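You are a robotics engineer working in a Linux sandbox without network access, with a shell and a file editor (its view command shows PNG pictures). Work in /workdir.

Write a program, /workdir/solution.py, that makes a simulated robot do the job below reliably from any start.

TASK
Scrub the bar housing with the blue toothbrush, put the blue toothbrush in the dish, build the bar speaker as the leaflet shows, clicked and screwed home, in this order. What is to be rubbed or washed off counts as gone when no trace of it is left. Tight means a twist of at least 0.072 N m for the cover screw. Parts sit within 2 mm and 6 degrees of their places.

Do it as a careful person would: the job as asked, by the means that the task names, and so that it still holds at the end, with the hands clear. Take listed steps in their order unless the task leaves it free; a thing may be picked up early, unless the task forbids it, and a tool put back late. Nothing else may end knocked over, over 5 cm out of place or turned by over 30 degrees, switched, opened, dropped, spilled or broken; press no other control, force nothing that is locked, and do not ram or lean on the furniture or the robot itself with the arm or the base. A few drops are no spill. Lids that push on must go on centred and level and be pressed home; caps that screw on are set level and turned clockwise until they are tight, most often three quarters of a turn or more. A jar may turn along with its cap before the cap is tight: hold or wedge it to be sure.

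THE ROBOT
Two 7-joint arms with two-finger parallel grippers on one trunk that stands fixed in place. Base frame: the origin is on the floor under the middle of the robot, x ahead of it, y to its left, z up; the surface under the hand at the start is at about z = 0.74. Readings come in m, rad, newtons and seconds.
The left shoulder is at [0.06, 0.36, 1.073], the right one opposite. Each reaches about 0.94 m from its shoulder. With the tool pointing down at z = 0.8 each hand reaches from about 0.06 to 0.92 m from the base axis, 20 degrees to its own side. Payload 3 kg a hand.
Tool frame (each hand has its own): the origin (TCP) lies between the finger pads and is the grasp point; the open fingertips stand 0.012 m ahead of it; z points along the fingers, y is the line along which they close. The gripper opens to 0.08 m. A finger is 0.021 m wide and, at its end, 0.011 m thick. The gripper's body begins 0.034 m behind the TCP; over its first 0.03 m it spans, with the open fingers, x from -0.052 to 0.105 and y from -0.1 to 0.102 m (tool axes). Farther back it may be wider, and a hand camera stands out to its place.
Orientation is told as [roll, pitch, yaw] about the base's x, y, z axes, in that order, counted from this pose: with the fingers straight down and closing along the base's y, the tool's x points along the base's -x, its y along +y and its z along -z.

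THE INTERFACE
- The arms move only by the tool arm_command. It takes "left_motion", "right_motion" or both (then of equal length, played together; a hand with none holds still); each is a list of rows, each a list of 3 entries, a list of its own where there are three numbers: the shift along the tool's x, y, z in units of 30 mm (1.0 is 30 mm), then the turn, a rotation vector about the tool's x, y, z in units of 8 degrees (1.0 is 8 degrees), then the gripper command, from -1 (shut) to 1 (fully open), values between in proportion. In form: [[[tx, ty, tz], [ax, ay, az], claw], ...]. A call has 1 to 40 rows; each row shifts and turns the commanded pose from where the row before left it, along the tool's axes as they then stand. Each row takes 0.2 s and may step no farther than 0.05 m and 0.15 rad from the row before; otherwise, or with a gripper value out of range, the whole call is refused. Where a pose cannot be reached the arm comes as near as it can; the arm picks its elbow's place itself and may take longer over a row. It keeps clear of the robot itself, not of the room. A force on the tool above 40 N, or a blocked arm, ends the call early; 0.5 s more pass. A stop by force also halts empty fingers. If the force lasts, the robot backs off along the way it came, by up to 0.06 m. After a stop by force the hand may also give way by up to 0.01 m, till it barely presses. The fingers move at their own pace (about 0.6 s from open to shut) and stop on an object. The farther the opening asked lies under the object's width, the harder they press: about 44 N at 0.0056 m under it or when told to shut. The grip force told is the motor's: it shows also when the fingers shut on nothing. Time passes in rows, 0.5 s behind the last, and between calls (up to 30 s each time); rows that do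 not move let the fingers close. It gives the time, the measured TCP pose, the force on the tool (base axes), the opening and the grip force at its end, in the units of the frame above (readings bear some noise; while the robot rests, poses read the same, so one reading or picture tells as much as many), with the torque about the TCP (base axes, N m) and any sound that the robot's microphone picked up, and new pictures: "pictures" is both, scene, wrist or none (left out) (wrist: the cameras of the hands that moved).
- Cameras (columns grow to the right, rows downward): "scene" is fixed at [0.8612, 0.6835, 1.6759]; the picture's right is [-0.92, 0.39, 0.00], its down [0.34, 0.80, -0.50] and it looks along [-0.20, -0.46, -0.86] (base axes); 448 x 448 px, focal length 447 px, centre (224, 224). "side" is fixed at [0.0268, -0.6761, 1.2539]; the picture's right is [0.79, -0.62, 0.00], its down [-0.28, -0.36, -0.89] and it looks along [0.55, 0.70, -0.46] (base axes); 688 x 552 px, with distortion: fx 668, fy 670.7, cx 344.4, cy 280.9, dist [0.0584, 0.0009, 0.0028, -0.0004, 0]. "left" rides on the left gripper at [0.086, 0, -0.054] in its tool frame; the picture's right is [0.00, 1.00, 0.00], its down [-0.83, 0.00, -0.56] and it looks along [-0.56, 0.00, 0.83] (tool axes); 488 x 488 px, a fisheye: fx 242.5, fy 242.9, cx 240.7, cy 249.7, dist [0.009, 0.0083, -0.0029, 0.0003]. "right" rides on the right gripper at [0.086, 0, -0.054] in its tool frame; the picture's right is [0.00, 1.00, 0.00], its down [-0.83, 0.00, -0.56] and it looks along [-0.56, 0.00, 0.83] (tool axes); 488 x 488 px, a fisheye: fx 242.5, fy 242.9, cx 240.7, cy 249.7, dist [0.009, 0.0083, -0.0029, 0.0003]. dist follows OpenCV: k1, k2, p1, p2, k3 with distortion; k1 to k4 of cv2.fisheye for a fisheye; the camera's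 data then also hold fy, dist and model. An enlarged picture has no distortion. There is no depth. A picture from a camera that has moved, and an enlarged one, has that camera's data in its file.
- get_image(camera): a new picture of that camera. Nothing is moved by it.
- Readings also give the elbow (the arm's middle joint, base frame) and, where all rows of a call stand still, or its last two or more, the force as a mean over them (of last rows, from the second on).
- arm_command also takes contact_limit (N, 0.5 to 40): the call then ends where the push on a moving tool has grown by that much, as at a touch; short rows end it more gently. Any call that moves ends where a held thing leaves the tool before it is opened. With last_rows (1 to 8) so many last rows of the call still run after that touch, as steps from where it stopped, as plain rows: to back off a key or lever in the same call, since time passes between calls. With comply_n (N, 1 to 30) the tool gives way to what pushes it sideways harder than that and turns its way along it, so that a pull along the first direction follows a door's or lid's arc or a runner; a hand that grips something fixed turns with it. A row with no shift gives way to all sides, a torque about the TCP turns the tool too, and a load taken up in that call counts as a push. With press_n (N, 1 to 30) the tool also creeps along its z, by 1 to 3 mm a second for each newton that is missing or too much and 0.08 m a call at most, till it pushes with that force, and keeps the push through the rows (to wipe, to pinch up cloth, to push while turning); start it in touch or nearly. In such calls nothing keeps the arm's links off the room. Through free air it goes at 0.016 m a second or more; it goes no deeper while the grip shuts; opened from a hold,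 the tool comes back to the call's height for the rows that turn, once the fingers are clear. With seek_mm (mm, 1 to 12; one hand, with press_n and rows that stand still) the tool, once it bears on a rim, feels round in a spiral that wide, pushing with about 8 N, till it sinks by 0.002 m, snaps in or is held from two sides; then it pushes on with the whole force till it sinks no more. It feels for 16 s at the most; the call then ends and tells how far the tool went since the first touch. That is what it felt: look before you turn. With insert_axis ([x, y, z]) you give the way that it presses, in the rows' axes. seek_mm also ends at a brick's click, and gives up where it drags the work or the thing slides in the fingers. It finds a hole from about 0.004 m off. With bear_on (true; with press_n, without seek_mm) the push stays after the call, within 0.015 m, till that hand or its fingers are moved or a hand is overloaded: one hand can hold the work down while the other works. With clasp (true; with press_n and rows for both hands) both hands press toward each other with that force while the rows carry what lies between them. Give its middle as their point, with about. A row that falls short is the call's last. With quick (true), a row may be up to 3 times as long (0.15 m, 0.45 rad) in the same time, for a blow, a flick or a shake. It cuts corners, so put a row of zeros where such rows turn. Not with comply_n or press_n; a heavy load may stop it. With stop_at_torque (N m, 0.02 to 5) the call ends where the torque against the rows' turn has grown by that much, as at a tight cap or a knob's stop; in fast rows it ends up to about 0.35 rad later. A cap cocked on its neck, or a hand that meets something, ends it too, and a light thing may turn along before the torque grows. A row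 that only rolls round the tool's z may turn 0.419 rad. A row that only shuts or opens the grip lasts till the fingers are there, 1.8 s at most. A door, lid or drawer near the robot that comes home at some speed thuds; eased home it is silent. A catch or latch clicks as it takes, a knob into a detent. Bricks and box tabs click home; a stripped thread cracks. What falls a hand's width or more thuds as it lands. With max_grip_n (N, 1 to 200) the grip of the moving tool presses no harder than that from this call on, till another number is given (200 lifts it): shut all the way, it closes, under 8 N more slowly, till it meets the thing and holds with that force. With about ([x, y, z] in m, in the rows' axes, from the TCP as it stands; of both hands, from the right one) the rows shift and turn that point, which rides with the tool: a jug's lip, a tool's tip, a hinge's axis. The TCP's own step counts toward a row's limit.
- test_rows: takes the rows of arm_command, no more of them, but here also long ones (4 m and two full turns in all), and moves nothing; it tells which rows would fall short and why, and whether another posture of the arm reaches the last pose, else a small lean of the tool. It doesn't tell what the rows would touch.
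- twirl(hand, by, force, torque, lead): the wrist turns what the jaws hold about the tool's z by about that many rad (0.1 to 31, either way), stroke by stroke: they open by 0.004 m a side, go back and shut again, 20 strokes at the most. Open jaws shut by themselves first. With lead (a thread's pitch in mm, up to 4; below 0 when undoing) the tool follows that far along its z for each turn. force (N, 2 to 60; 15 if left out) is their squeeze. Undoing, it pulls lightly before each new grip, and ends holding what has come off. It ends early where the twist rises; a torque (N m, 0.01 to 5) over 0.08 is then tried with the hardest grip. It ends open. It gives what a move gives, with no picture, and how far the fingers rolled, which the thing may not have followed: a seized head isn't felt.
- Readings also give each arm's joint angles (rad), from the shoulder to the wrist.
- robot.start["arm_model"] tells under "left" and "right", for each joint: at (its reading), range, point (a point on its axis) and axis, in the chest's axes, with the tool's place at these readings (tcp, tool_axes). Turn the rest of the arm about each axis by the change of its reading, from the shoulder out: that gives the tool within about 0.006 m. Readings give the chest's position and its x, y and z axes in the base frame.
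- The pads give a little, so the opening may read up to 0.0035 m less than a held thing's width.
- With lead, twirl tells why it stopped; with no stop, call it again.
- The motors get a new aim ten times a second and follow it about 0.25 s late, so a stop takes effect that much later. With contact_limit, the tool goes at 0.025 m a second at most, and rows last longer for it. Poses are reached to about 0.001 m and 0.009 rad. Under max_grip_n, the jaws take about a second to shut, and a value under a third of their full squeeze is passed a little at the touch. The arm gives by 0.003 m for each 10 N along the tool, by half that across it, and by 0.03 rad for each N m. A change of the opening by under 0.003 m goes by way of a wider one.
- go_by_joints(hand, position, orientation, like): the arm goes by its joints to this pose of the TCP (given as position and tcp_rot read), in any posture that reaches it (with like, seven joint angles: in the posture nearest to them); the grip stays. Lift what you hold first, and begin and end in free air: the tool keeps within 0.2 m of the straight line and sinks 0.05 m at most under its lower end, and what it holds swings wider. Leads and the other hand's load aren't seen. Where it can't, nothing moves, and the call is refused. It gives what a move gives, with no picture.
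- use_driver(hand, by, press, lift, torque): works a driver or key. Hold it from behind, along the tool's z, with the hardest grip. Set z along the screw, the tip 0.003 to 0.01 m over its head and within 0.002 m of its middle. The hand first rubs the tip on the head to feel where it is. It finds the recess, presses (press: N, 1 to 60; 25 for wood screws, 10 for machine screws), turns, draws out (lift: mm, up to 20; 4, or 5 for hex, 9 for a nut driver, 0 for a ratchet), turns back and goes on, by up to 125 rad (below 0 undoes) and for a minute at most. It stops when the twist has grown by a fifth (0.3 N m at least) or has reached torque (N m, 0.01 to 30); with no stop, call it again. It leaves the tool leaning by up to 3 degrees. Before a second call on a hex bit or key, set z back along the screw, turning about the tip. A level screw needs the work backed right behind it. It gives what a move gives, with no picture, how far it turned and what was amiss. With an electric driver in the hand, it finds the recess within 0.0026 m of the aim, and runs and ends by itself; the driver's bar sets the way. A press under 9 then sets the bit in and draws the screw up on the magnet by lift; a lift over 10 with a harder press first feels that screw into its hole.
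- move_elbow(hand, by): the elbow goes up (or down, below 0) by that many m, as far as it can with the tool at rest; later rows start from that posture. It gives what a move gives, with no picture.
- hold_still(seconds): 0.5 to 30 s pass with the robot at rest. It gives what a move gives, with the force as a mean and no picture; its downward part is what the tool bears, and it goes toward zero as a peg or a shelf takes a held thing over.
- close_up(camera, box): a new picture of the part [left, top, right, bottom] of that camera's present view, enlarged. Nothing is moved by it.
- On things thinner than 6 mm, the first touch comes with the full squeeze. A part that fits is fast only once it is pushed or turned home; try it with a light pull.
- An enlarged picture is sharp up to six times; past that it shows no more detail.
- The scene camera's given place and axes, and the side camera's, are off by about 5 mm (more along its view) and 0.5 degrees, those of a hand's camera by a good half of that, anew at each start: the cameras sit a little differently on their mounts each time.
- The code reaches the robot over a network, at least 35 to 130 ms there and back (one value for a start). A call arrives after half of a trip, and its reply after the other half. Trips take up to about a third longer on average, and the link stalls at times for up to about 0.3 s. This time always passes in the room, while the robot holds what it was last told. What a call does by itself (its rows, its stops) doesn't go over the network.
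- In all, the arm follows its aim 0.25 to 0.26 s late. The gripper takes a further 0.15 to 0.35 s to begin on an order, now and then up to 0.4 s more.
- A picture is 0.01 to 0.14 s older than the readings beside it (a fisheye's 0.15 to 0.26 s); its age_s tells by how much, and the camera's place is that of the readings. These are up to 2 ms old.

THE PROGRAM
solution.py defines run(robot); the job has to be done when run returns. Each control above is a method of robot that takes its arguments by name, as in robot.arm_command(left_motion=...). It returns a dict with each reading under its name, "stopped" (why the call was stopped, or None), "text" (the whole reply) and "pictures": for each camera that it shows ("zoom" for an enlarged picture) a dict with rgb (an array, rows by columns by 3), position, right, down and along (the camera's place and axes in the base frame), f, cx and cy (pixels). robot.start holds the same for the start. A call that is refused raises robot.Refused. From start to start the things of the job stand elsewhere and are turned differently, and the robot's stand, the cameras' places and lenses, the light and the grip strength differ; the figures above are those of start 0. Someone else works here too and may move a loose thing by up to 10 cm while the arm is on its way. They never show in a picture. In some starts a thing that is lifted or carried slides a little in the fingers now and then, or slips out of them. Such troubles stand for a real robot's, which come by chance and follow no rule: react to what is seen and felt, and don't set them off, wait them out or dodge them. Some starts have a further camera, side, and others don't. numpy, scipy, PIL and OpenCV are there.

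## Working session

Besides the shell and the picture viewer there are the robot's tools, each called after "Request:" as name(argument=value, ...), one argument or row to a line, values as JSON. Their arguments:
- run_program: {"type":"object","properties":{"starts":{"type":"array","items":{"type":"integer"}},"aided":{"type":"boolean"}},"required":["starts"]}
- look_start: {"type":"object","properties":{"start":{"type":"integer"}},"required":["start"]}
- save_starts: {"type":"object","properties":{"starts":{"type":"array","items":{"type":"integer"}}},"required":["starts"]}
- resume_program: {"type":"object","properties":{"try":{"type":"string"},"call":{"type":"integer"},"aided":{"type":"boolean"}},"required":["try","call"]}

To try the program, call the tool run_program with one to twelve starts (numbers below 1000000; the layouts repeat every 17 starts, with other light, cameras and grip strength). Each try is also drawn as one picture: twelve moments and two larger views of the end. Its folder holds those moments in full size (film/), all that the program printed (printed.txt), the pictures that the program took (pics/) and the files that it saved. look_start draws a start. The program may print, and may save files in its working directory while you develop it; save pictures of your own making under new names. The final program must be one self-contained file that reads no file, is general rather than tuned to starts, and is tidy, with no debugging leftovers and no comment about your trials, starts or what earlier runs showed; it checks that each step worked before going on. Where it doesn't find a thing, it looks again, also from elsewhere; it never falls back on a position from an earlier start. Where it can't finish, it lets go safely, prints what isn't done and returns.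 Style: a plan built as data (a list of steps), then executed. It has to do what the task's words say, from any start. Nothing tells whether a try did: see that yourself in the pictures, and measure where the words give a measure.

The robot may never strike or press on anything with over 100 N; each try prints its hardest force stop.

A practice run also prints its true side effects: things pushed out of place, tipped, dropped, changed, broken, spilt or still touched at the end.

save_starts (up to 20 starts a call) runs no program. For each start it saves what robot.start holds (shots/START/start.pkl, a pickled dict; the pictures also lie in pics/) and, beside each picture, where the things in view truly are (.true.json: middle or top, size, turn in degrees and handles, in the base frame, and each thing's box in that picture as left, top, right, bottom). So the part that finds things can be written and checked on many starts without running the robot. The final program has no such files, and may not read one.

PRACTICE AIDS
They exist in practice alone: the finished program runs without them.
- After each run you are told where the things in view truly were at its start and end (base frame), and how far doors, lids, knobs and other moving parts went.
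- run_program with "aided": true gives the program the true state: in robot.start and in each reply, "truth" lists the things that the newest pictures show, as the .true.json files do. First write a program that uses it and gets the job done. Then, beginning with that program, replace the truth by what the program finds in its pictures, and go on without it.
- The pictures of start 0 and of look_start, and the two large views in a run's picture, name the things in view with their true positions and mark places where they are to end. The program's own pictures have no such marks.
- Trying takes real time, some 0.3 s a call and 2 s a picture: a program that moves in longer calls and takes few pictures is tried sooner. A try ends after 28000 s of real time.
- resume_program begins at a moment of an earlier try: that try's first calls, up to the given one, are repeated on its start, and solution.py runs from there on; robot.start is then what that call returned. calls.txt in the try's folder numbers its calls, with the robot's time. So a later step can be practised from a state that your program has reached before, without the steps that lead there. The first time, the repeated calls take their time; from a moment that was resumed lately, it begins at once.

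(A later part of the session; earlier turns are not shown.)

```bash
cd /workdir; cat src/7_bench.py
```

```text
# ---------------------------------------------------------------------------------------------------------------------
# Finding, taking and setting down

LOOSE = [(COVER, 1), (DISH, 1), (BOARD, 1), (BRUSH, 1), (BATTERY, 1), (TUBE, 2), (DRIVER, 2), (CLAMP, 2), (GASKET, 2),
         (PLUG, 1), (FOOT, 2), (SCREW, 4)]
WORK_AREA = np.array([(-140, -620), (480, 600)])  # around the housing
BACKGROUND = np.array([(200, -400), (600, 400)])
TALLEST, LOW = 235, 25  # the heights of the tallest thing that may stand on the mat, and of the usual ones


@dataclass(frozen=True)
class Seat:
    """Where a kind belongs on a base, how hard it is pushed home, and from how high at the most it is let go."""
    kind: Kind
    base: Kind
    place: tuple
    push: float = 3
    clicks: bool = False
    drop: float = 0
    slack: float = 1.2  # how far above its place it may be felt to stop
    play: float = 3.5  # how far to the side it may be seen to sit
    leeway: tuple = ((pose(), 0),)  # changes of the place that will do, with their costs

    def goals(self, base):
        turns = [pose(yaw=yaw) for yaw in np.arange(self.kind.turns) * 360 / self.kind.turns]
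        poses, costs = zip(*[(raised(base.pose @ frame(self.place) @ change @ turn, self.drop), cost)
                             for change, cost in self.leeway for turn in turns])
        return Goals(np.array(poses), np.array(costs, float))


class Bench:
    """What is known of the bench, and the two arms that work at it."""

    def __init__(self, robot):
        self.left, self.right = Arm(robot, "left"), Arm(robot, "right")
        self.bodies = []  # all that is known to be there
        self.mounted = []  # the housing, and what moves with it
        self.leads = []  # doubtful sightings
        self.litter = Relief([], BENCH)  # whatever else is seen on the mat
        self.shunned = []  # tool poses of the grasps that the present step has tried
        self.veer = 0  # the yaw that is added to all looks, so that each try of a step sees things from elsewhere
        self.ground = TABLE + TALLEST  # until the tall things are known, they may be anywhere
        self.area = None

    def one(self, kind):
        return next(body for body in [*self.mounted, *self.bodies] if body.kind is kind)

    def without(self, *bodies):
        return [body for body in self.bodies if body not in bodies]

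    def arms_for(self, point):
        """Both arms, first the one on the point's side of the housing."""
        middle = self.mounted[0].middle[1] if self.mounted else 0
        return [self.left, self.right][::1 if point[1] > middle - 1 else -1]

    def park(self, arm):
        goal = frame(arm.shoulder * (1, 1.8, 1) + (290, 0, -20)) @ DOWN
        if norm(arm.tool[:3, 3] - goal[:3, 3]) > 20:
            self.move(arm, goal)

    def travel(self, arm, goal):
        """Bring the tool to the goal, with the other arm out of the way."""
        self.park(self.right if arm is self.left else self.left)
        self.move(arm, goal)

    def move(self, arm, goal):
        """Go straight up, over all that is in the way, and straight down to the goal."""
        relief, way = Relief(self.without(arm.load), BENCH, self.ground), arm.way_to(goal)
        lack = np.maximum(16 - np.minimum(relief.headroom(arm.tips(way), 20), relief.headroom(arm.bulk(way), 20)), 0)
        way[:, 2, 3] = arched(way[:, 2, 3] + lack)
        arm.follow([way[0]] * 3 * int(lack[0] > 1) + list(way[1:]), rest=1)
        if lack[-1] > 1 and arm.feel_down(goal, 5, 6):
            arm.rise(15)
            raise Setback(f"the {arm.name} hand met something on its way down")

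    def look(self, arm, point, size, distance=None, yaw=0, lean=0):
        others = self.without(arm.load)
        screens = [body for body in others if body.gap(point) > 1]
        distance = distance or max(170, 0.9 * size)
        relief = Relief(others, BENCH, self.ground)
        self.travel(arm, vantage(arm, point, distance, yaw + self.veer, lean, relief, screens))
        view = arm.picture(point, size)
        view.hand += [replace(arm.load)] if arm.load else []
        return view

    def examine(self, arm, body, turn=0):
        """Pictures from above and from the side: of the body, or of both its ends if it is long."""
        size, distance = np.clip(2 * body.shape.radius + 50, 90, 150), 270 if arm.load else 140
        ends, yaw = [(0, 150, 0), (0, -150, 0)] if body.shape.radius > 150 else [(0, 0, 0)], arm.yaw + turn
        return [self.look(arm, carried(body.pose, body.shape.middle + end), size, distance, yaw, lean)
                for end, leans in zip(ends, [(35, 0), (0, 35)]) for lean in leans]

    def find_housing(self):
        """Look for the housing from where the hands are, then from other places."""
        area = np.array([(250, -450), (900, 450)])
        views = [arm.picture(arm.tool[:3, 3] * (1, 0.5, 0) + UP * TABLE, 560) for arm in (self.left, self.right)]
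        for point in [None, *(np.array([x, y, TABLE]) for x in (450, 620) for y in (120, -120))]:
            if point is not None:
                views.append(self.look(self.arms_for(point)[0], point, 500, 400))
            for fit in search(FULL_NEST, views, area, [])[:1]:
                if fit.good:
                    self.mounted = [Body(HOUSING, fit.body.pose @ pose(yaw=180 * (fit.body.pose[0, 0] < 0)))]
                    self.bodies = [Body(NEST, fit.body.pose), *self.mounted]
                    return
        raise Setback("the housing is not to be seen")

    def survey(self, shift=(0, 0), yaw=0):
        """Pictures of the whole work area from above."""
        places = [(x, y) for k, y in enumerate(range(440, -441, -220)) for x in (0, 270)[::(-1) ** k]]
        points = [np.r_[self.mounted[0].middle[:2] + place + shift, TABLE] for place in places]
        return [self.look(self.arms_for(point)[0], point, 340, 370, yaw) for point in points]

    def note(self, kind, count, views, area=None, floor=TABLE):
        """Search the views for that many of the kind; what is sure goes among the bodies, the rest among the leads."""
        fits = search(kind, views, self.area if area is None else area, self.bodies, count, floor)
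        sure = [fit.body for fit in fits[:count] if fit.good]
        self.bodies += sure
        self.leads += [fit.body for fit in fits if fit.body not in sure and fit.quality > 0.4 * kind.least]
        return sure

    def note_litter(self, views, low, high):
        """Note what the views show on the mat between these corners, apart from the known bodies."""
        grid = Grid(BENCH.low + np.multiply(BENCH.index(low), BENCH.cell), high, BENCH.cell)
        maps, seen = mosaic(views, ["mat"], grid, TABLE + 8, self.bodies)
        bare = Relief(self.bodies, grid).under(grid.places(), 4) == TABLE
        strange = cv2.morphologyEx((seen & bare & (maps["mat"] < 0.1)).astype(np.uint8), cv2.MORPH_OPEN, grid.disc(2))
        self.litter.heights[BENCH.index(grid.places()[seen | ~bare])] = TABLE + 16.0 * strange[seen | ~bare]
        self.litter.widened.clear()

    def calibrate(self, arm):
        """Measure the housing from several sides, and with it where the camera sits on the hand."""
        housing = self.mounted[0]
        views = [self.look(arm, carried(housing.pose, (0, arm.side * y, 20)), 150, 180, yaw, lean)
                 for y, yaw, lean in [(140, -90, 30), (140, 60, 30), (0, 0, 25), (-140, -45, 0)]]
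        fit, arm.eye.mount = max((fit_mount(replace(housing, pose=housing.pose @ pose(yaw=flip)), views,
                                            [self.one(NEST)]) for flip in (0, 180)), key=lambda entry: entry[0].edges)
        if fit.edges < 0.5 or norm(change_between(MOUNT, arm.eye.mount)[3:]) > 1.3:
            arm.eye.mount = MOUNT
            raise Setback(f"the {arm.name} camera's pictures of the housing do not agree")
        housing.pose, housing.views = fit.body.pose, housing.views + tuple(views)

    def look_around(self):
        self.ground = TABLE + TALLEST
        self.find_housing()
        views = self.survey()
        self.area = mat_area(views, self.mounted[0].middle[:2] + WORK_AREA)
        for kind, area in [(TOOL_BLOCK, self.area), (LEAFLET, self.mounted[0].middle[:2] + BACKGROUND)]:
            if not self.note(kind, 1, views, area):
                views += self.survey((40, 60), -120)
                if not self.note(kind, 1, views, area):
                    raise Setback(f"the {kind.name} is not to be seen")
        self.note_drivers(views)
        self.ground, self.leads = TABLE + LOW, []
        self.calibrate(self.right)
        self.calibrate(self.left)
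        self.refit(self.one(TOOL_BLOCK), views, (2, 2, 0, 0, 0, 1))
        for kind, count in LOOSE:
            self.note(kind, count, views)
        self.note_litter(views, *self.area)

    def note_drivers(self, views):
        """Tell by their colours in which of the block's two holes each driver stands."""
        stand = self.one(TOOL_BLOCK)
        orders = [[Body(kind, stand.pose @ pose(yaw=flip) @ pose(0, y, 6)) for kind, y in
                   [(ELECTRIC_DRIVER, 42), (HAND_DRIVER, -42)]] for flip in (0, 180)]
        drivers = max(orders, key=lambda order: sum(view.colour_match(body, body.pose[None], [])[0][0]
                                                    for body in order for view in views))
        stand.pose = drivers[0].pose @ pose(0, -42, -6)
        self.bodies += drivers

    def refit(self, body, views, spread=(1.2, 1.2, 0, 0, 0, 0.3)):
        """Measure a known body anew; all that is mounted moves as one."""
        fit = measure([Guess(body, spread)], views, self.without(body))
        if fit.good:
            change = fit.body.pose @ inv(body.pose)
            for moved in self.mounted if body in self.mounted else [body]:
                moved.pose = change @ moved.pose
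        return fit.good

    def floors(self, point, reach, *without):
        """The heights of the wide surfaces within that reach of the point, the widest first."""
        wide = [body for body in self.without(*without) if body.shape.radius > 100 and body.kind is not LEAFLET]
        heights = Relief(wide, around(point, reach, 1)).heights
        levels, counts = np.unique(heights // 4, return_counts=True)
        return [float(np.median(heights[heights // 4 == levels[k]])) for k in np.argsort(-counts)
                if counts[k] > 0.04 * heights.size]

    def inspect(self, lead, reach):
        """Look down on the lead's place; returns the thing, if it is within that reach, as one of the bodies."""
        self.bodies, kind = self.without(lead), lead.kind
        size = 2 * (kind.shape.radius + reach) + 30
        view = self.look(self.arms_for(lead.middle)[0], lead.middle, size)
        area = np.clip(lead.middle[:2] + [[-reach], [reach]], *self.area)
        fits = [fit for floor in self.floors(lead.middle, reach)
                for fit in search(kind, [view], area, self.bodies, floor=floor) if fit.good]
        found = [fit.body for fit in sorted(fits, key=lambda fit: -fit.quality)[:1]]
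        self.bodies += found
        self.note_litter([view], lead.middle - size / 2, lead.middle + size / 2)
        return found[0] if found else None

    def find(self, kind, first=None):
        """A loose thing of this kind, seen from close by. Looks where it was, then around there, then everywhere."""
        for shift, yaw in [(None, None), ((50, 70), -150), ((-20, -70), 60)]:
            if shift:
                self.note(kind, 1, self.survey(shift, yaw))
            known = [body for body in self.without(*self.mounted) if body.kind is kind]
            for lead in sorted(known, key=lambda body: body is not first):
                body = self.inspect(lead, 15)
                if not body and (lead := self.inspect(lead, 115)):
                    body = self.inspect(lead, 15)
                if body:
                    return body
            for lead in [lead for lead in self.leads if lead.kind is kind]:
                self.leads.remove(lead)
                if body := self.inspect(lead, 15):
                    return body
        raise Setback(f"the {kind.name} is not to be seen")

    def choose_grasp(self, body, goals, shunned):
        """The arm that is to take the body to one of the goals, and its grasp; or None."""
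        site = Site(self.bodies, body.middle, self.litter)
        goal_site = Site(self.without(body), goals.poses[0, :3, 3], self.litter)
        for arm in self.arms_for(body.middle):
            if grasp := best_grasp(arm, body, site, goals, goal_site, shunned):
                return arm, grasp

    def look_again(self, arm, body):
        """Measure the body anew, with a further picture from where the hand is."""
        view, others = arm.picture(body.middle, min(2 * body.shape.radius + 30, 160)), self.without(body)
        floor = self.floors(body.middle, 4, body)[0]
        guesses = [Guess(body, (1, 1, 1, 1, 1, 0 if spins(body.kind, body.pose) else 2), None, 0.88, TABLE),
                   *ways_to_lie(body, floor, 1, 2), *other_rests(body, floor)]
        fit = measure(guesses, [*body.views, view], others, tries=6)
        if not refine(Guess(fit.body, np.zeros(6)), [view], others).good:
            body.views = ()
            raise Setback(f"the {body.kind.name} is no longer where it was seen")
        body.pose, body.views = fit.body.pose, (*body.views, view)

    def take(self, body, goals):
        """Take hold of the body in a way that suits the goals; returns the arm that holds it, or None if none can."""
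        shunned = list(self.shunned)
        for _ in range(3):
            if not (choice := self.choose_grasp(body, goals, shunned)):
                return None
            (arm, grasp), seen = choice, body.pose
            self.shunned.append(body.pose @ grasp.grip)
            arm.open(grasp.opening)
            self.travel(arm, raised(body.pose @ grasp.grip, 40))
            self.look_again(arm, body)
            if norm(change_between(seen, body.pose) / (2, 2, 2, 4, 4, 4)) < 1:
                break
        tool, body.views = body.pose @ grasp.grip, ()
        arm.follow([raised(tool, 30)])
        touched = arm.feel_down(tool, 5, 4)
        if touched and (arm.tool - tool)[2, 3] > 2:
            arm.rise(30)
            raise Setback(f"a finger met something beside the {body.kind.name}")
        if not touched and norm(arm.tool[:3, 3] - tool[:3, 3]) > 1.0:
            arm.follow([tool])
        off = change_between(np.eye(4), inv(arm.tool) @ tool) * (1, 0, 1, 0, 1, 0)
        arm.shut(body.kind.grip.force)
        if not -3.5 < arm.opening - body.kind.grip.width < 2:
            arm.open(grasp.opening)
            arm.rise(30)
            raise Setback(f"the fingers missed the {body.kind.name}")
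        arm.load, arm.hold, arm.origin = body, nudged(np.eye(4), off) @ inv(grasp.grip), arm.tool
        return arm

    def check_hold(self, arm, view):
        """Measure how the load sits in the fingers: as before, squared up by the pads, or after sliding in them."""
        pads, skew = view.tool @ pose(z=8), np.degrees(np.arcsin(arm.hold[1, 2] * np.sign(arm.hold[2, 2])))
        guesses = []
        for share in np.linspace(0, 1, int(abs(skew) / 3) + 1):
            body = replace(arm.load, pose=pads @ pose(roll=share * skew) @ pose(z=-8) @ arm.hold)
            guesses += [Guess(body, (0.5, 0.3 + abs(skew) / 20, 0.15, 1, 1.2, 1), pads),
                        Guess(body, (3, 0.4, 3, 2, 6, 2), pads, odds=0.7)]
        fit = measure(guesses, [view], [], len(guesses))
        if fit.edges < 0.4:
            slid = [Guess(replace(arm.load, pose=pads @ pose(pitch=pitch) @ pose(z=-8) @ arm.hold),
                          (4, 0.5, 4, 3, 5, 3), pads) for pitch in range(-30, 31, 15)]
            fit = max(fit, measure(slid, [view], []), key=lambda fit: fit.edges)
        if fit.edges > 0.35:
            arm.hold = inv(view.tool) @ fit.body.pose
            arm.load.pose = arm.tool @ arm.hold
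        return fit.edges > 0.35

    def lack(self, arm, tool, side, below):
        """By how much the tool pose must be raised for the fingers and the load to have that much room."""
        relief = Relief(self.without(arm.load), around(carried(tool, arm.hold[:3, 3]), arm.load.shape.radius + 90, 0.5))
        return below - relief.headroom(arm.tips(tool), side)

    def best_goal(self, arm, goals):
        site = Site(self.without(arm.load), goals.poses[0, :3, 3], self.litter)
        for ease in (0, 3):
            grip, width = inv(arm.hold) @ pose(z=-ease), arm.load.kind.grip.width - ease
            cost, goal = goals.best(arm, grip, arm.posture(arm.tool)[2], width, site)
            if np.isfinite(cost):
                return goal
        raise Setback(f"the {arm.load.kind.name} cannot be set down as it is held")

    def let_go(self, arm):
        arm.ease()
        arm.open(max(arm.opening + 3.3, arm.load.kind.grip.width + 2))
        arm.rise(35)

    def put_back(self, arm):
        """Set the load down where it was taken."""
        self.travel(arm, raised(arm.origin, 20))
        arm.feel_down(raised(arm.origin, -1), 3)
        self.let_go(arm)

    def free_spot(self, arm):
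        """A place on the mat that is within easy reach of the arm and has much room around it."""
        places, heights = BENCH.places(TABLE), np.maximum(Relief(self.bodies, BENCH).heights, self.litter.heights)
        heights[((places[..., :2] < self.area[0]) | (places[..., :2] > self.area[1])).any(-1)] += 10
        room = np.min([BENCH.cell * cv2.distanceTransform((heights < TABLE + high).astype(np.uint8), cv2.DIST_L2, 3)
                       - more for high, more in [(1, 0), (25, 50), (60, 130)]], axis=0)
        worth = np.minimum(room, 70) - 0.1 * np.abs(norm((places - arm.shoulder)[..., :2], axis=-1) - 450)
        return places[np.unravel_index(worth.argmax(), worth.shape)]

    def set_aside(self, body):
        """Move the body to a free spot, and stand it up there if the hand can turn it so far."""
        arm = self.arms_for(body.middle)[0]
        spot = self.free_spot(arm)
        self.note_litter([self.look(arm, spot, 260)], spot - 130, spot + 130)
        spot = self.free_spot(arm)
        poses = np.array([frame(spot) @ pose(yaw=yaw) @ resting(body.kind, rest)
                          for rest in body.kind.rests for yaw in range(0, 360, 15)])
        poses = poses[poses[:, 0, 2] > -0.01]
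        goals = Goals(poses, angle_between(poses[:, :3, 2], UP) / 12)
        if not (arm := self.take(body, goals)):
            raise Setback(f"neither hand can take the {body.kind.name} as it lies")
        goal = self.best_goal(arm, goals)
        self.travel(arm, raised(goal, 15) @ inv(arm.hold))
        self.check_hold(arm, arm.picture(body.middle, 2 * min(body.shape.radius, 50) + 50))
        arm.feel_down(raised(goal, -3) @ inv(arm.hold))
        self.let_go(arm)
```

```bash
cd /workdir; cat src/8_job.py; cat dev/wrap.py dev/plan.py
```

```text
# ---------------------------------------------------------------------------------------------------------------------
# The job

BRISTLES = np.array([0, -92, 0])  # the foremost tips, in the brush's frame
BRUSH_SLOPE = 37
STROKE = 7
SCREW_SET, SCREW_HOME = 2.3, -3.0  # the height of a screw's tip in the cover's frame
DRIVER_LEANS = [(pose(), 0), *((pose(yaw=way) @ pose(roll=lean) @ pose(yaw=-way), 2 * lean)
                               for lean in (2, 4, 6) for way in range(0, 360, 45))]
IN_DISH = tuple((pose(0, y, z + 12, pitch=roll) @ pose(z=-12, yaw=turn), abs(y) / 10 + abs(roll) / 8 + z / 3 + turn / 90)
                for y, z, roll, turn in product((0, 16, -16), (2, 7, 13), (0, -12, -22, -32, 12), (0, 180)))


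class Job(Bench):
    """The steps of the job. Each may be tried again after a setback, and goes on from the state that it finds."""

    def __init__(self, robot):
        super().__init__(robot)
        self.at_work = None  # the thing that the present step has begun with
        self.stain = None
        self.driver_place = None  # in the tool block's frame

    def holding(self, kind, goals):
        """The arm that holds a thing of this kind, which is picked up first if need be."""
        for arm in (self.left, self.right):
            if arm.load and arm.load.kind is kind:
                return arm
        for _ in range(3):
            if not (self.at_work and self.at_work.views):
                self.at_work = self.find(kind, self.at_work)
            if arm := self.take(self.at_work, goals):
                return arm
            self.set_aside(self.at_work)
        raise Setback(f"neither hand can bring the {kind.name} to its place")

    def dirt(self, views, contrast):
        """The points of the housing's floor, in its frame, that are yellower than the rest by the contrast."""
        housing = self.one(HOUSING)
        grid = around((0, 0), (40, 170), 1)
        points = grid.places(FLOOR + 0.2)
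        bare = Relief([Body(HOUSING, pose())], grid, 0).under(points, 3) < FLOOR + 1
        bare &= np.hypot(points[..., 0], np.abs(points[..., 1]) - 118) > 28
        placed, stained = carried(housing.pose, points[bare]), np.zeros(grid.size, np.uint8)
        for view in views:
            shown = view.shows(placed, self.bodies)
            if shown.sum() > 300:
                tint = sample(blurred(view.tint, 2), view.project(placed)[0][:, None])[:, 0]
                yellow = tint[:, 0] - tint[:, 1]
                stained[bare] |= shown & (yellow > np.quantile(yellow[shown], 0.4) + contrast)
        return points[cv2.morphologyEx(stained, cv2.MORPH_OPEN, grid.disc(2)) > 0]

    def brush_pose(self, x, y, height):
        """The brush across the housing, head down, with its foremost bristles that high over this place."""
        return self.one(HOUSING).pose @ pose(x, y, FLOOR + height, BRUSH_SLOPE, 0, 90) @ frame(-BRISTLES)

    def rub(self, arm, x, y):
        """Rub to and fro over this place of the floor, a bout at a time, as the brush gives way in the fingers."""
        for _ in range(2):
            self.travel(arm, self.brush_pose(x, y, 30) @ inv(arm.hold))
            view = arm.picture(carried(arm.load.pose, (0, -20, 12)), 130)
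            self.check_hold(arm, view)
            self.refit(self.one(HOUSING), [view])
            tool = arm.line_up(self.brush_pose(x, y, 0) @ inv(arm.hold), carried(arm.hold, BRISTLES))
            if arm.feel_down(raised(tool, 6), 5) or not arm.feel_down(raised(tool, -6), limit=2):
                raise Setback("the bristles do not find the floor")
            along = STROKE * self.one(HOUSING).pose[:3, 0]
            arm.press(2, [frame(along * way) @ arm.aim for way in (1, -1) * 9 + (0,)], STROKE + 0.1, rest=0)
            arm.rise(20)

    def scrub(self):
        housing = self.one(HOUSING)
        if self.stain is None:
            self.stain = self.dirt(housing.views, 0.15)
        if not len(self.stain):
            self.stain = self.dirt([self.look(self.left, housing.middle + (0, y, 0), 200, lean=30) for y in (-90, 90)], 0.1)
        if not len(self.stain):
            raise Setback("no dirt is to be seen in the housing")
        y, dirt = np.median(self.stain[:, 1]), self.stain
        arm = self.holding(BRUSH, Goals(self.brush_pose(0, y, 0)[None], np.zeros(1)))
        for _ in range(4):
            for x in np.unique(np.clip(np.round(dirt[:, 0] / 20), -1, 1)) * 19:
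                self.rub(arm, x, y)
            views = []
            for side in SIGNS:
                self.travel(arm, self.brush_pose(100, y + 55 * side, 70) @ inv(arm.hold))
                views.append(arm.picture(carried(housing.pose, (0, y, FLOOR)), 110))
            dirt = self.dirt(views, 0.06)
            dirt = dirt[norm(dirt[:, None] - self.stain, axis=2).min(1) < 2]
            if not len(dirt):
                return
        raise Setback("some dirt is left")

    def lay_in_dish(self):
        seat = Seat(BRUSH, DISH, (0, 0, 4), leeway=IN_DISH)
        arm = self.holding(BRUSH, seat.goals(self.one(DISH)))
        dish = self.find(DISH)
        goal = self.hover(arm, seat, dish)
        arm.feel_down(goal @ inv(arm.hold), 4, 2)
        self.let_go(arm)
        grid = around(dish.middle, 130, 1)
        maps, _ = mosaic([self.look(arm, dish.middle, 270)], ["blue"], grid, TABLE + 12, [])
        within = (np.abs(carried(inv(dish.pose), grid.places())[..., :2]) < (31, 115)).all(-1)
        if (maps["blue"][within] > 0.5).sum() < 150:
            raise Setback("the toothbrush is not in the dish")

    def hover(self, arm, seat, base):
        """Hold the load just over its seat and measure both; returns the pose that it is to have."""
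        goal = inv(base.pose) @ self.best_goal(arm, seat.goals(base))
        tool = base.pose @ goal @ inv(arm.hold)
        self.travel(arm, raised(tool, self.lack(arm, tool, 6, 6)))
        view = arm.picture(arm.load.pose[:3, 3], np.clip(2 * arm.load.shape.radius + 50, 90, 150))
        if not self.check_hold(arm, view) and not self.veer:
            raise Setback(f"the {seat.kind.name} does not sit in the fingers as it should")
        if not self.refit(base, [view]) and base.kind is DISH:
            raise Setback("the dish is no longer where it was seen")
        return base.pose @ goal

    def insert(self, arm, seat, base):
        """Bring the load into its seat and push it home; returns its place on the base."""
        for _ in range(3):
            goal = self.hover(arm, seat, base)
            tool, arm.clicked = arm.line_up(goal @ inv(arm.hold), arm.hold[:3, 3]), False
            if not arm.feel_down(raised(tool, max(self.lack(arm, tool, 1.5, 2), 2)), 3):
                arm.feel_down(raised(tool, -3 - seat.drop))
            for effort in range(4):
                down = (arm.load.pose - goal)[2, 3] < seat.slack
                if arm.clicked or (down and not seat.clicks and (effort or not seat.push)):
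                    return inv(base.pose) @ raised(goal, -seat.drop)
                if not seat.push or effort == 3:
                    break
                arm.press(seat.push + 4 * effort * down, **({"seek_mm": 3} if effort and not down else {}))
            arm.ease()
            arm.rise(10)
        raise Setback(f"the {seat.kind.name} does not go home")

    def sits(self, arm, part, base, place, play):
        """Look whether the part is at this place of the base, and note where it is."""
        tilt, round_ = min(40 / part.shape.radius, 1), part.kind.turns == 24
        for turn in (0, 100):
            part.pose = base.pose @ place
            views = self.examine(arm, part, turn)
            self.refit(base, views)
            part.pose = base.pose @ place
            guesses = [Guess(part, (1.2, 1.2, 0.5, tilt, tilt, 0 if round_ else 1.5)),
                       Guess(part, (4, 4, 4, 6 * tilt, 6 * tilt, 0 if round_ else 5), odds=0.8)]
            fit = measure(guesses, views, self.without(part, arm.load))
            miss, high = change_between(part.pose, fit.body.pose), (fit.body.corners - part.corners)[:, 2].max()
            if fit.good:
                part.pose, part.views = fit.body.pose, tuple(views[::-1])
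                if norm(miss[:2]) < play and high < 1.8 and norm(miss[3:]) < 5.5:
                    return True
        return False

    def mount(self, seat):
        base = self.one(seat.base)
        arm = self.holding(seat.kind, seat.goals(base))
        part = arm.load
        try:
            place = self.insert(arm, seat, base)
        except Setback:
            if arm.load:
                self.put_back(arm)
            raise
        self.let_go(arm)
        seen = self.sits(arm, part, base, place, seat.play)
        if not (arm.clicked if seat.clicks else seen):
            raise Setback(f"the {seat.kind.name} does not sit in its place")
        self.mounted.append(part)

    def measure_housing(self):
        housing = self.one(HOUSING)
        if not self.refit(housing, self.examine(self.left, housing), (1.5, 1.5, 0, 0, 0, 0.5)):
            raise Setback("the housing is no longer where it was seen")

    def take_driver(self):
        tool, stand = self.one(ELECTRIC_DRIVER), self.one(TOOL_BLOCK)
        tool.views = [self.look(self.right, tool.pose[:3, 3] + UP * 150, 230, yaw=yaw, lean=30) for yaw in (-60, 30)]
        self.refit(stand, tool.views, (2, 2, 0, 0, 0, 1))
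        fit = measure([Guess(replace(tool, pose=stand.pose @ pose(0, 42, 6, yaw=yaw)), (0.7, 0.7, 0.5, 1.5, 1.5, 8),
                             stand.pose @ pose(0, 42, 6)) for yaw in (0, 90, 180, 270)], tool.views, self.without(tool))
        if not fit.good:
            raise Setback("the electric driver is not in its block")
        tool.pose = fit.body.pose
        self.driver_place = levelled(inv(stand.pose) @ tool.pose, UP)[:3, :3]
        if self.take(tool, Goals(tool.pose[None], np.zeros(1))) is not self.right:
            raise Setback("the right hand cannot take the electric driver")

    def tighten(self, place):
        if not self.right.load:
            self.take_driver()
        arm, cover = self.right, self.one(COVER)
        screw = min((body for body in self.mounted if body.kind is SCREW),
                    key=lambda body: norm(body.pose[:2, 3] - carried(cover.pose, (*place, 0))[:2]))
        seat = Seat(ELECTRIC_DRIVER, SCREW, (0, 0, 13.8), leeway=[(lean @ pose(yaw=yaw), cost) for lean, cost in DRIVER_LEANS
                                                                 for yaw in range(0, 360, 45)])
        goal = self.best_goal(arm, seat.goals(screw))
        self.travel(arm, raised(goal, 8) @ inv(arm.hold))
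        view = arm.picture(goal[:3, 3], 70)
        self.check_hold(arm, view)
        fit = measure([Guess(screw, (1, 1, 0.1, 2, 2, 0))], [view], self.without(screw))
        goal[:3, 3] = carried((fit.body if fit.good else screw).pose, seat.place)
        arm.follow([arm.line_up(raised(goal, 5) @ inv(arm.hold), arm.hold[:3, 3])], rest=1)
        arm.call("use_driver", hand=arm.name, by=125, press=10, lift=4, torque=0.2)
        arm.aim = arm.tool
        arm.rise(15)
        if not self.sits(arm, screw, cover, pose(*place, SCREW_HOME), 2):
            raise Setback("the screw is not home")

    def return_driver(self):
        seat = Seat(ELECTRIC_DRIVER, TOOL_BLOCK, (0, 42, 6), slack=5, leeway=[(frame(axes=self.driver_place), 0)])
        self.insert(self.right, seat, self.one(TOOL_BLOCK))
        self.let_go(self.right)

    def hands_clear(self):
        for arm in (self.left, self.right):
            if arm.load:
                self.put_back(arm)
            self.park(arm)


def mounting(kind, base, *places, **how):
    return [(f"fit the {kind.name}", Job.mount, Seat(kind, base, place, **how)) for place in places]


PLAN = [
    ("look around", Job.look_around),
    ("scrub the housing", Job.scrub),
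    ("put the toothbrush in the dish", Job.lay_in_dish),
    *mounting(BATTERY, HOUSING, (0, 56, FLOOR)),
    *mounting(GASKET, HOUSING, (0, 118, FLOOR), (0, -118, FLOOR), push=0, drop=11.5, play=1.7),
    *mounting(BOARD, HOUSING, (0, 0, 25.6)),
    *mounting(DRIVER, HOUSING, (0, 118, 17.7), (0, -118, 17.7), play=1.7),
    *mounting(PLUG, BOARD, (11, -8, 3), push=12, clicks=True),
    *mounting(CLAMP, HOUSING, (0, 118, 30.8), (0, -118, 30.8), push=6, clicks=True),
    *mounting(TUBE, HOUSING, (0, 181, FLOOR), (0, -181, FLOOR), push=10),
    ("measure the housing", Job.measure_housing),
    *mounting(COVER, HOUSING, (0, 0, 31.1), push=6),
    *mounting(FOOT, COVER, (0, 181, 22.3), (0, -181, 22.3), push=10, clicks=True),
    *mounting(SCREW, COVER, *((*place, SCREW_SET) for place in SCREW_PLACES), push=2),
    *(("tighten a cover screw", Job.tighten, place) for place in SCREW_PLACES),
    ("put the electric driver back", Job.return_driver),
    ("take the hands clear", Job.hands_clear),
]


def carry_out(job, name, action, *arguments):
    """Do one step of the plan, with further tries after setbacks; returns whether it is done."""
    job.at_work, job.shunned = None, []
    for job.veer in (0, 60, -60, 120, -120, 30):
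        try:
            action(job, *arguments)
            return True
        except Setback as setback:
            print(f"{name}: {setback}")
    return False


def run(robot):
    job = Job(robot)
    for number, step in enumerate(PLAN):
        if not carry_out(job, *step):
            carry_out(job, *PLAN[-1])
            print("Not done:", "; ".join(name for name, *_ in PLAN[number:-1]))
            return
    print("The job is done.")
"""development wrapper: logs, saves views and fits, pickles the state at each step for resuming"""
import sys,os,time,pickle,glob,traceback
os.environ['OMP_NUM_THREADS']='1'; os.environ['OPENBLAS_NUM_THREADS']='1'
sys.path.insert(0,'/workdir/dev')
import main
from main import *
cv2.setNumThreads(1)
np.set_printoptions(precision=1,suppress=True,linewidth=200)
KINDS={k.name:k for k in vars(main).values() if isinstance(k,Kind)}
def kind_named(n): return KINDS[n]
Kind.__reduce__=lambda k:(kind_named,(k.name,))
def _vs(v):
    d={k:x for k,x in v.__dict__.items() if k not in('tint','slopes','maps','rgb')}; d['rgb']=v.rgb.astype(np.uint8); return d
def _vset(v,d): v.__dict__.update(d); v.rgb=v.rgb.astype(np.float32); v.maps={}
View.__getstate__=_vs; View.__setstate__=_vset
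Arm.__getstate__=lambda a:{k:x for k,x in a.__dict__.items() if k not in('robot','reading')}
def xyz(T): return np.r_[T[:3,3]-[0,0,TABLE],Rotation.from_matrix(T[:3,:3]).as_euler('xyz',degrees=True)]
class S: calls=0; t0=time.time(); sim=0; n=0; truth=None; f=None; depth=0; job=None
def log(*a):
    print('%4d %4.0f %4.0f'%(S.calls,S.sim,time.time()-S.t0),*a,file=S.f,flush=True)
class Spy:
    def __init__(s,r): s.r=r; s.start=r.start; s.Refused=r.Refused
    def __getattr__(s,n):
        def f(**k):
            S.calls+=1; x=getattr(s.r,n)(**k); S.sim=x.get('time_s',S.sim)
            if x.get('truth'): S.truth=x['truth']
            h=k.get('hand') or ('left' if 'left_motion' in k else 'right' if 'right_motion' in k else None)
            extra=[l[:150] for l in x['text'].split('\n') if not l.startswith(('left_','right_','chest','time_s','stops so far')) and 'joints allow' not in l and 'changed by as much' not in l] if n!='close_up' else []
            if h: log('   .',n[:3],h[0],len(k.get(h+'_motion',[])),*['%s=%s'%(a[:5],b) for a,b in k.items() if a in('contact_limit','press_n','seek_mm')],np.array(x[h+'_position'])*1000-[0,0,740],np.degrees(x[h+'_tcp_rot']),'F',np.array(x[h+'_force']),'o%.1f'%(x[h+'_opening']*1000),'TOUCH' if 'as much' in (x['stopped'] or '') else '',*extra)
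            elif extra: log('   .',n,*extra)
            return x
        return f
def patch(owner,name,after=None,before=None):
    old=getattr(owner,name)
    def new(*a,**k):
        if before: before(*a,**k)
        r=old(*a,**k)
        if after: after(r,*a,**k)
        return r
    setattr(owner,name,new)
def saved(v,arm,*a,**k):
    S.n+=1; v.name='v%03d'%S.n; v.truth=S.truth; pickle.dump(v,open('v/%s.pkl'%v.name,'wb')); log('  pic',v.name,arm.name)
def fitted(f,guesses,views,others,*a,**k):
    if S.depth: return
    names=[v.name for v in views]
    log('  fit',f.body.kind.name,xyz(f.body.pose),'d',change_between(guesses[0].body.pose,f.body.pose),'e%.2f c%.2f o%.2f n%d'%(f.edges,f.colour,f.odds,f.seen),'' if f.good else 'BAD',*names[-3:])
    pickle.dump(([replace(g,body=replace(g.body,views=())) for g in guesses],names,[replace(b,views=()) for b in others],replace(f,body=replace(f.body,views=()))),open('v/f%04d_%s_%s.pkl'%(S.calls,names[-1] if names else '',f.body.kind.name.replace(' ','_')),'wb'))
def searching(*a,**k): S.depth+=1
def searched(fs,kind,views,area,others,*a,**k):
    S.depth-=1; log('  search',kind.name,*['| %s e%.2f c%.2f q%.2f'%(xyz(f.body.pose),f.edges,f.colour,f.quality) for f in fs[:6]],views[-1].name)
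    if fs and len(views)==1: pickle.dump(([],[views[0].name],[replace(b,views=()) for b in others],replace(fs[0],body=replace(fs[0].body,views=()))),open('v/f%04d_%s_%s.pkl'%(S.calls,views[0].name,kind.name.replace(' ','_')),'wb'))
def grasped(g,arm,body,*a,**k):
    log('  grasp',body.kind.name,arm.name,*(['none'] if g is None else [xyz(raised(g.grip@DOWN,TABLE)),'open %.0f cost %.1f'%(g.opening,g.cost)]))
def truth_line(job):
    T={}
    for t in S.truth or []: T.setdefault(t['name'],[]).append(t)
    if 'bar housing' not in T: return
    h=T['bar housing'][0]; H=pose(h['centre'][0]*1000,h['centre'][1]*1000,TABLE,yaw=h['yaw']+90); out=[]
    for n,ts in T.items():
        for t in ts:
            if 'centre' in t and n!='bar housing':
                p=carried(inv(H),np.array(t['centre'])*1000)
                if abs(p[0])<48 and abs(p[1])<200 and n.split()[-1][:4] in job_name(): out.append('%s %s yaw %.0f tilt %s'%(n,p.round(0),t['yaw']+90,t['tilt']))
    if out: log('  truth',*out)
def job_name(): return S.step
def install():
    os.makedirs('v',exist_ok=True); S.f=open('log.txt','w')
    patch(Arm,'picture',saved); patch(main,'measure',fitted); patch(main,'search',searched,searching); patch(main,'best_grasp',grasped)
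    patch(Bench,'calibrate',lambda r,b,arm:log('  calib',arm.name,np.round(change_between(np.eye(4),inv(MOUNT)@arm.eye.mount),2).tolist(),xyz(b.mounted[0].pose)))
    patch(Job,'dirt',lambda r,*a:log('  dirt',len(r),*([r.min(0),r.max(0)] if len(r) else [])))
    patch(Job,'sits',lambda r,j,arm,part,base,place,play:log('  sits',r,change_between(base.pose@place,part.pose),'clicked',arm.clicked))
    patch(Setback,'__init__',lambda r,e,*a:log('SETBACK',*a))
def run(robot,state=None,first=0,last=999,steps=None,go_on=False):
    install(); spy=Spy(robot)
    if state:
        job,first,S.calls,S.n=pickle.load(open(state,'rb')); r=spy.hold_still(seconds=.5)
        for a in (job.left,job.right): a.robot,a.reading=spy,r; a.aim=a.tool
        for f in glob.glob(os.path.dirname(state)+'/v/v*.pkl'):
            if int(f[-7:-4])<=S.n: os.symlink(os.path.realpath(f),'v/'+os.path.basename(f))
    else: job=Job(spy)
    S.job=job
    for number,step in enumerate(PLAN):
        if number<first or number>last or (steps and number not in steps): continue
        pickle.dump((job,number,S.calls,S.n),open('s%02d.pkl'%number,'wb')); log('STEP',number,step[0])
        S.step=step[0]
        try: ok=carry_out(job,*step); truth_line(job)
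        except Exception: log(traceback.format_exc()); print(traceback.format_exc()[-600:]); ok=False
        if not ok:
            print('FAILED at',number,step[0])
            if job.left.load or job.right.load or number==0 or not go_on: break
    else: pickle.dump((job,min(last+1,number+1),S.calls,S.n),open('s%02d.pkl'%min(last+1,number+1),'wb'))
    print('calls',S.calls,'sim',S.sim,'real %.0f'%(time.time()-S.t0))
"""plan.py layouts: offline grasp planning for every part"""
import sys; sys.path.insert(0,'/workdir/dev')
import wrap; from wrap import *
def show(g): return 'none' if g is None else '%s open %.0f cost %.1f'%(xyz(raised(g.grip@DOWN,TABLE)).round(0),g.opening,g.cost)
for s in map(int,sys.argv[1:]):
    job,truth=pickle.load(open(f'/tmp/lay/{s}.pkl','rb')); st=pickle.load(open(f'/workdir/shots/{s}/start.pkl','rb'))
    for a in (job.left,job.right): a.reading=st
    H=job.one(HOUSING); t0=time.time(); worst=0
    def test(b,goals):
        global worst
        t=time.time(); c=job.choose_grasp(b,goals,[]); t=time.time()-t
        rel=(xyz(b.pose)-np.r_[H.pose[:2,3],0,0,0,0]).round(0)
        if c is None or c[1].cost>float(os.environ.get('C',6)) or t>4:
            print(s,b.kind.name,rel,*([c[0].name,show(c[1]),'tool',xyz(b.pose@c[1].grip@DOWN)[3:].round(0)] if c else ['NONE']),'%.1fs'%t,flush=True)
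        if c is None:
            arm=job.arms_for(b.middle)[0]; spot=job.free_spot(arm)
            poses = np.array([frame(spot) @ pose(yaw=yaw) @ resting(b.kind, rest) for rest in b.kind.rests for yaw in range(0, 360, 15)]); poses = poses[poses[:, 0, 2] > -0.01]
            t=time.time(); c=job.choose_grasp(b,Goals(poses, angle_between(poses[:, :3, 2], UP) / 12),[]); print('    aside',spot[:2]-H.pose[:2,3],show(c and c[1]),'%.1fs'%(time.time()-t))
        return c
    try:
        b=job.one(BRUSH); c=test(b,Goals(job.brush_pose(0,-55,0)[None],np.zeros(1)))
        g=Seat(BRUSH, DISH, (0, 0, 4), leeway=IN_DISH).goals(job.one(DISH)); arm=c[0]
        cost,goal=g.best(arm,c[1].grip,np.array(0.),12.5,Site(job.without(b),g.poses[0,:3,3],job.litter)); b.pose=goal
        if cost>8: print(s,'dish cost %.1f'%cost)
    except Exception as e: print(s,'brush',repr(e))
    for name,act,*seat in PLAN[3:22]:
        if not seat: continue
        seat=seat[0]; bs=[x for x in job.without(*job.mounted) if x.kind is seat.kind]
        goals=seat.goals(job.one(seat.base))
        if bs: b=bs[0]; test(b,goals)
        else: b=Body(seat.kind,pose()); job.bodies.append(b); print(s,'no',seat.kind.name)
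        b.pose=raised(goals.poses[0],-seat.drop); job.mounted.append(b)
    tool=job.one(ELECTRIC_DRIVER); c=test(tool,Goals(tool.pose[None],np.zeros(1)))
    if c:
      for b in job.mounted[-4:]:
        seat = Seat(ELECTRIC_DRIVER, SCREW, (0, 0, 13.8), leeway=[(lean @ pose(yaw=yaw), cost) for lean, cost in DRIVER_LEANS for yaw in range(0, 360, 45)])
        g=seat.goals(b); cost,goal=g.best(job.right,c[1].grip,np.array(0.),41,Site(job.without(tool),g.poses[0,:3,3],job.litter))
        if cost>2: print(s,'driver at',b.pose[:2,3],'cost %.1f'%cost,xyz(goal)[3:])
    print(s,'done %.0fs'%(time.time()-t0),flush=True)
```

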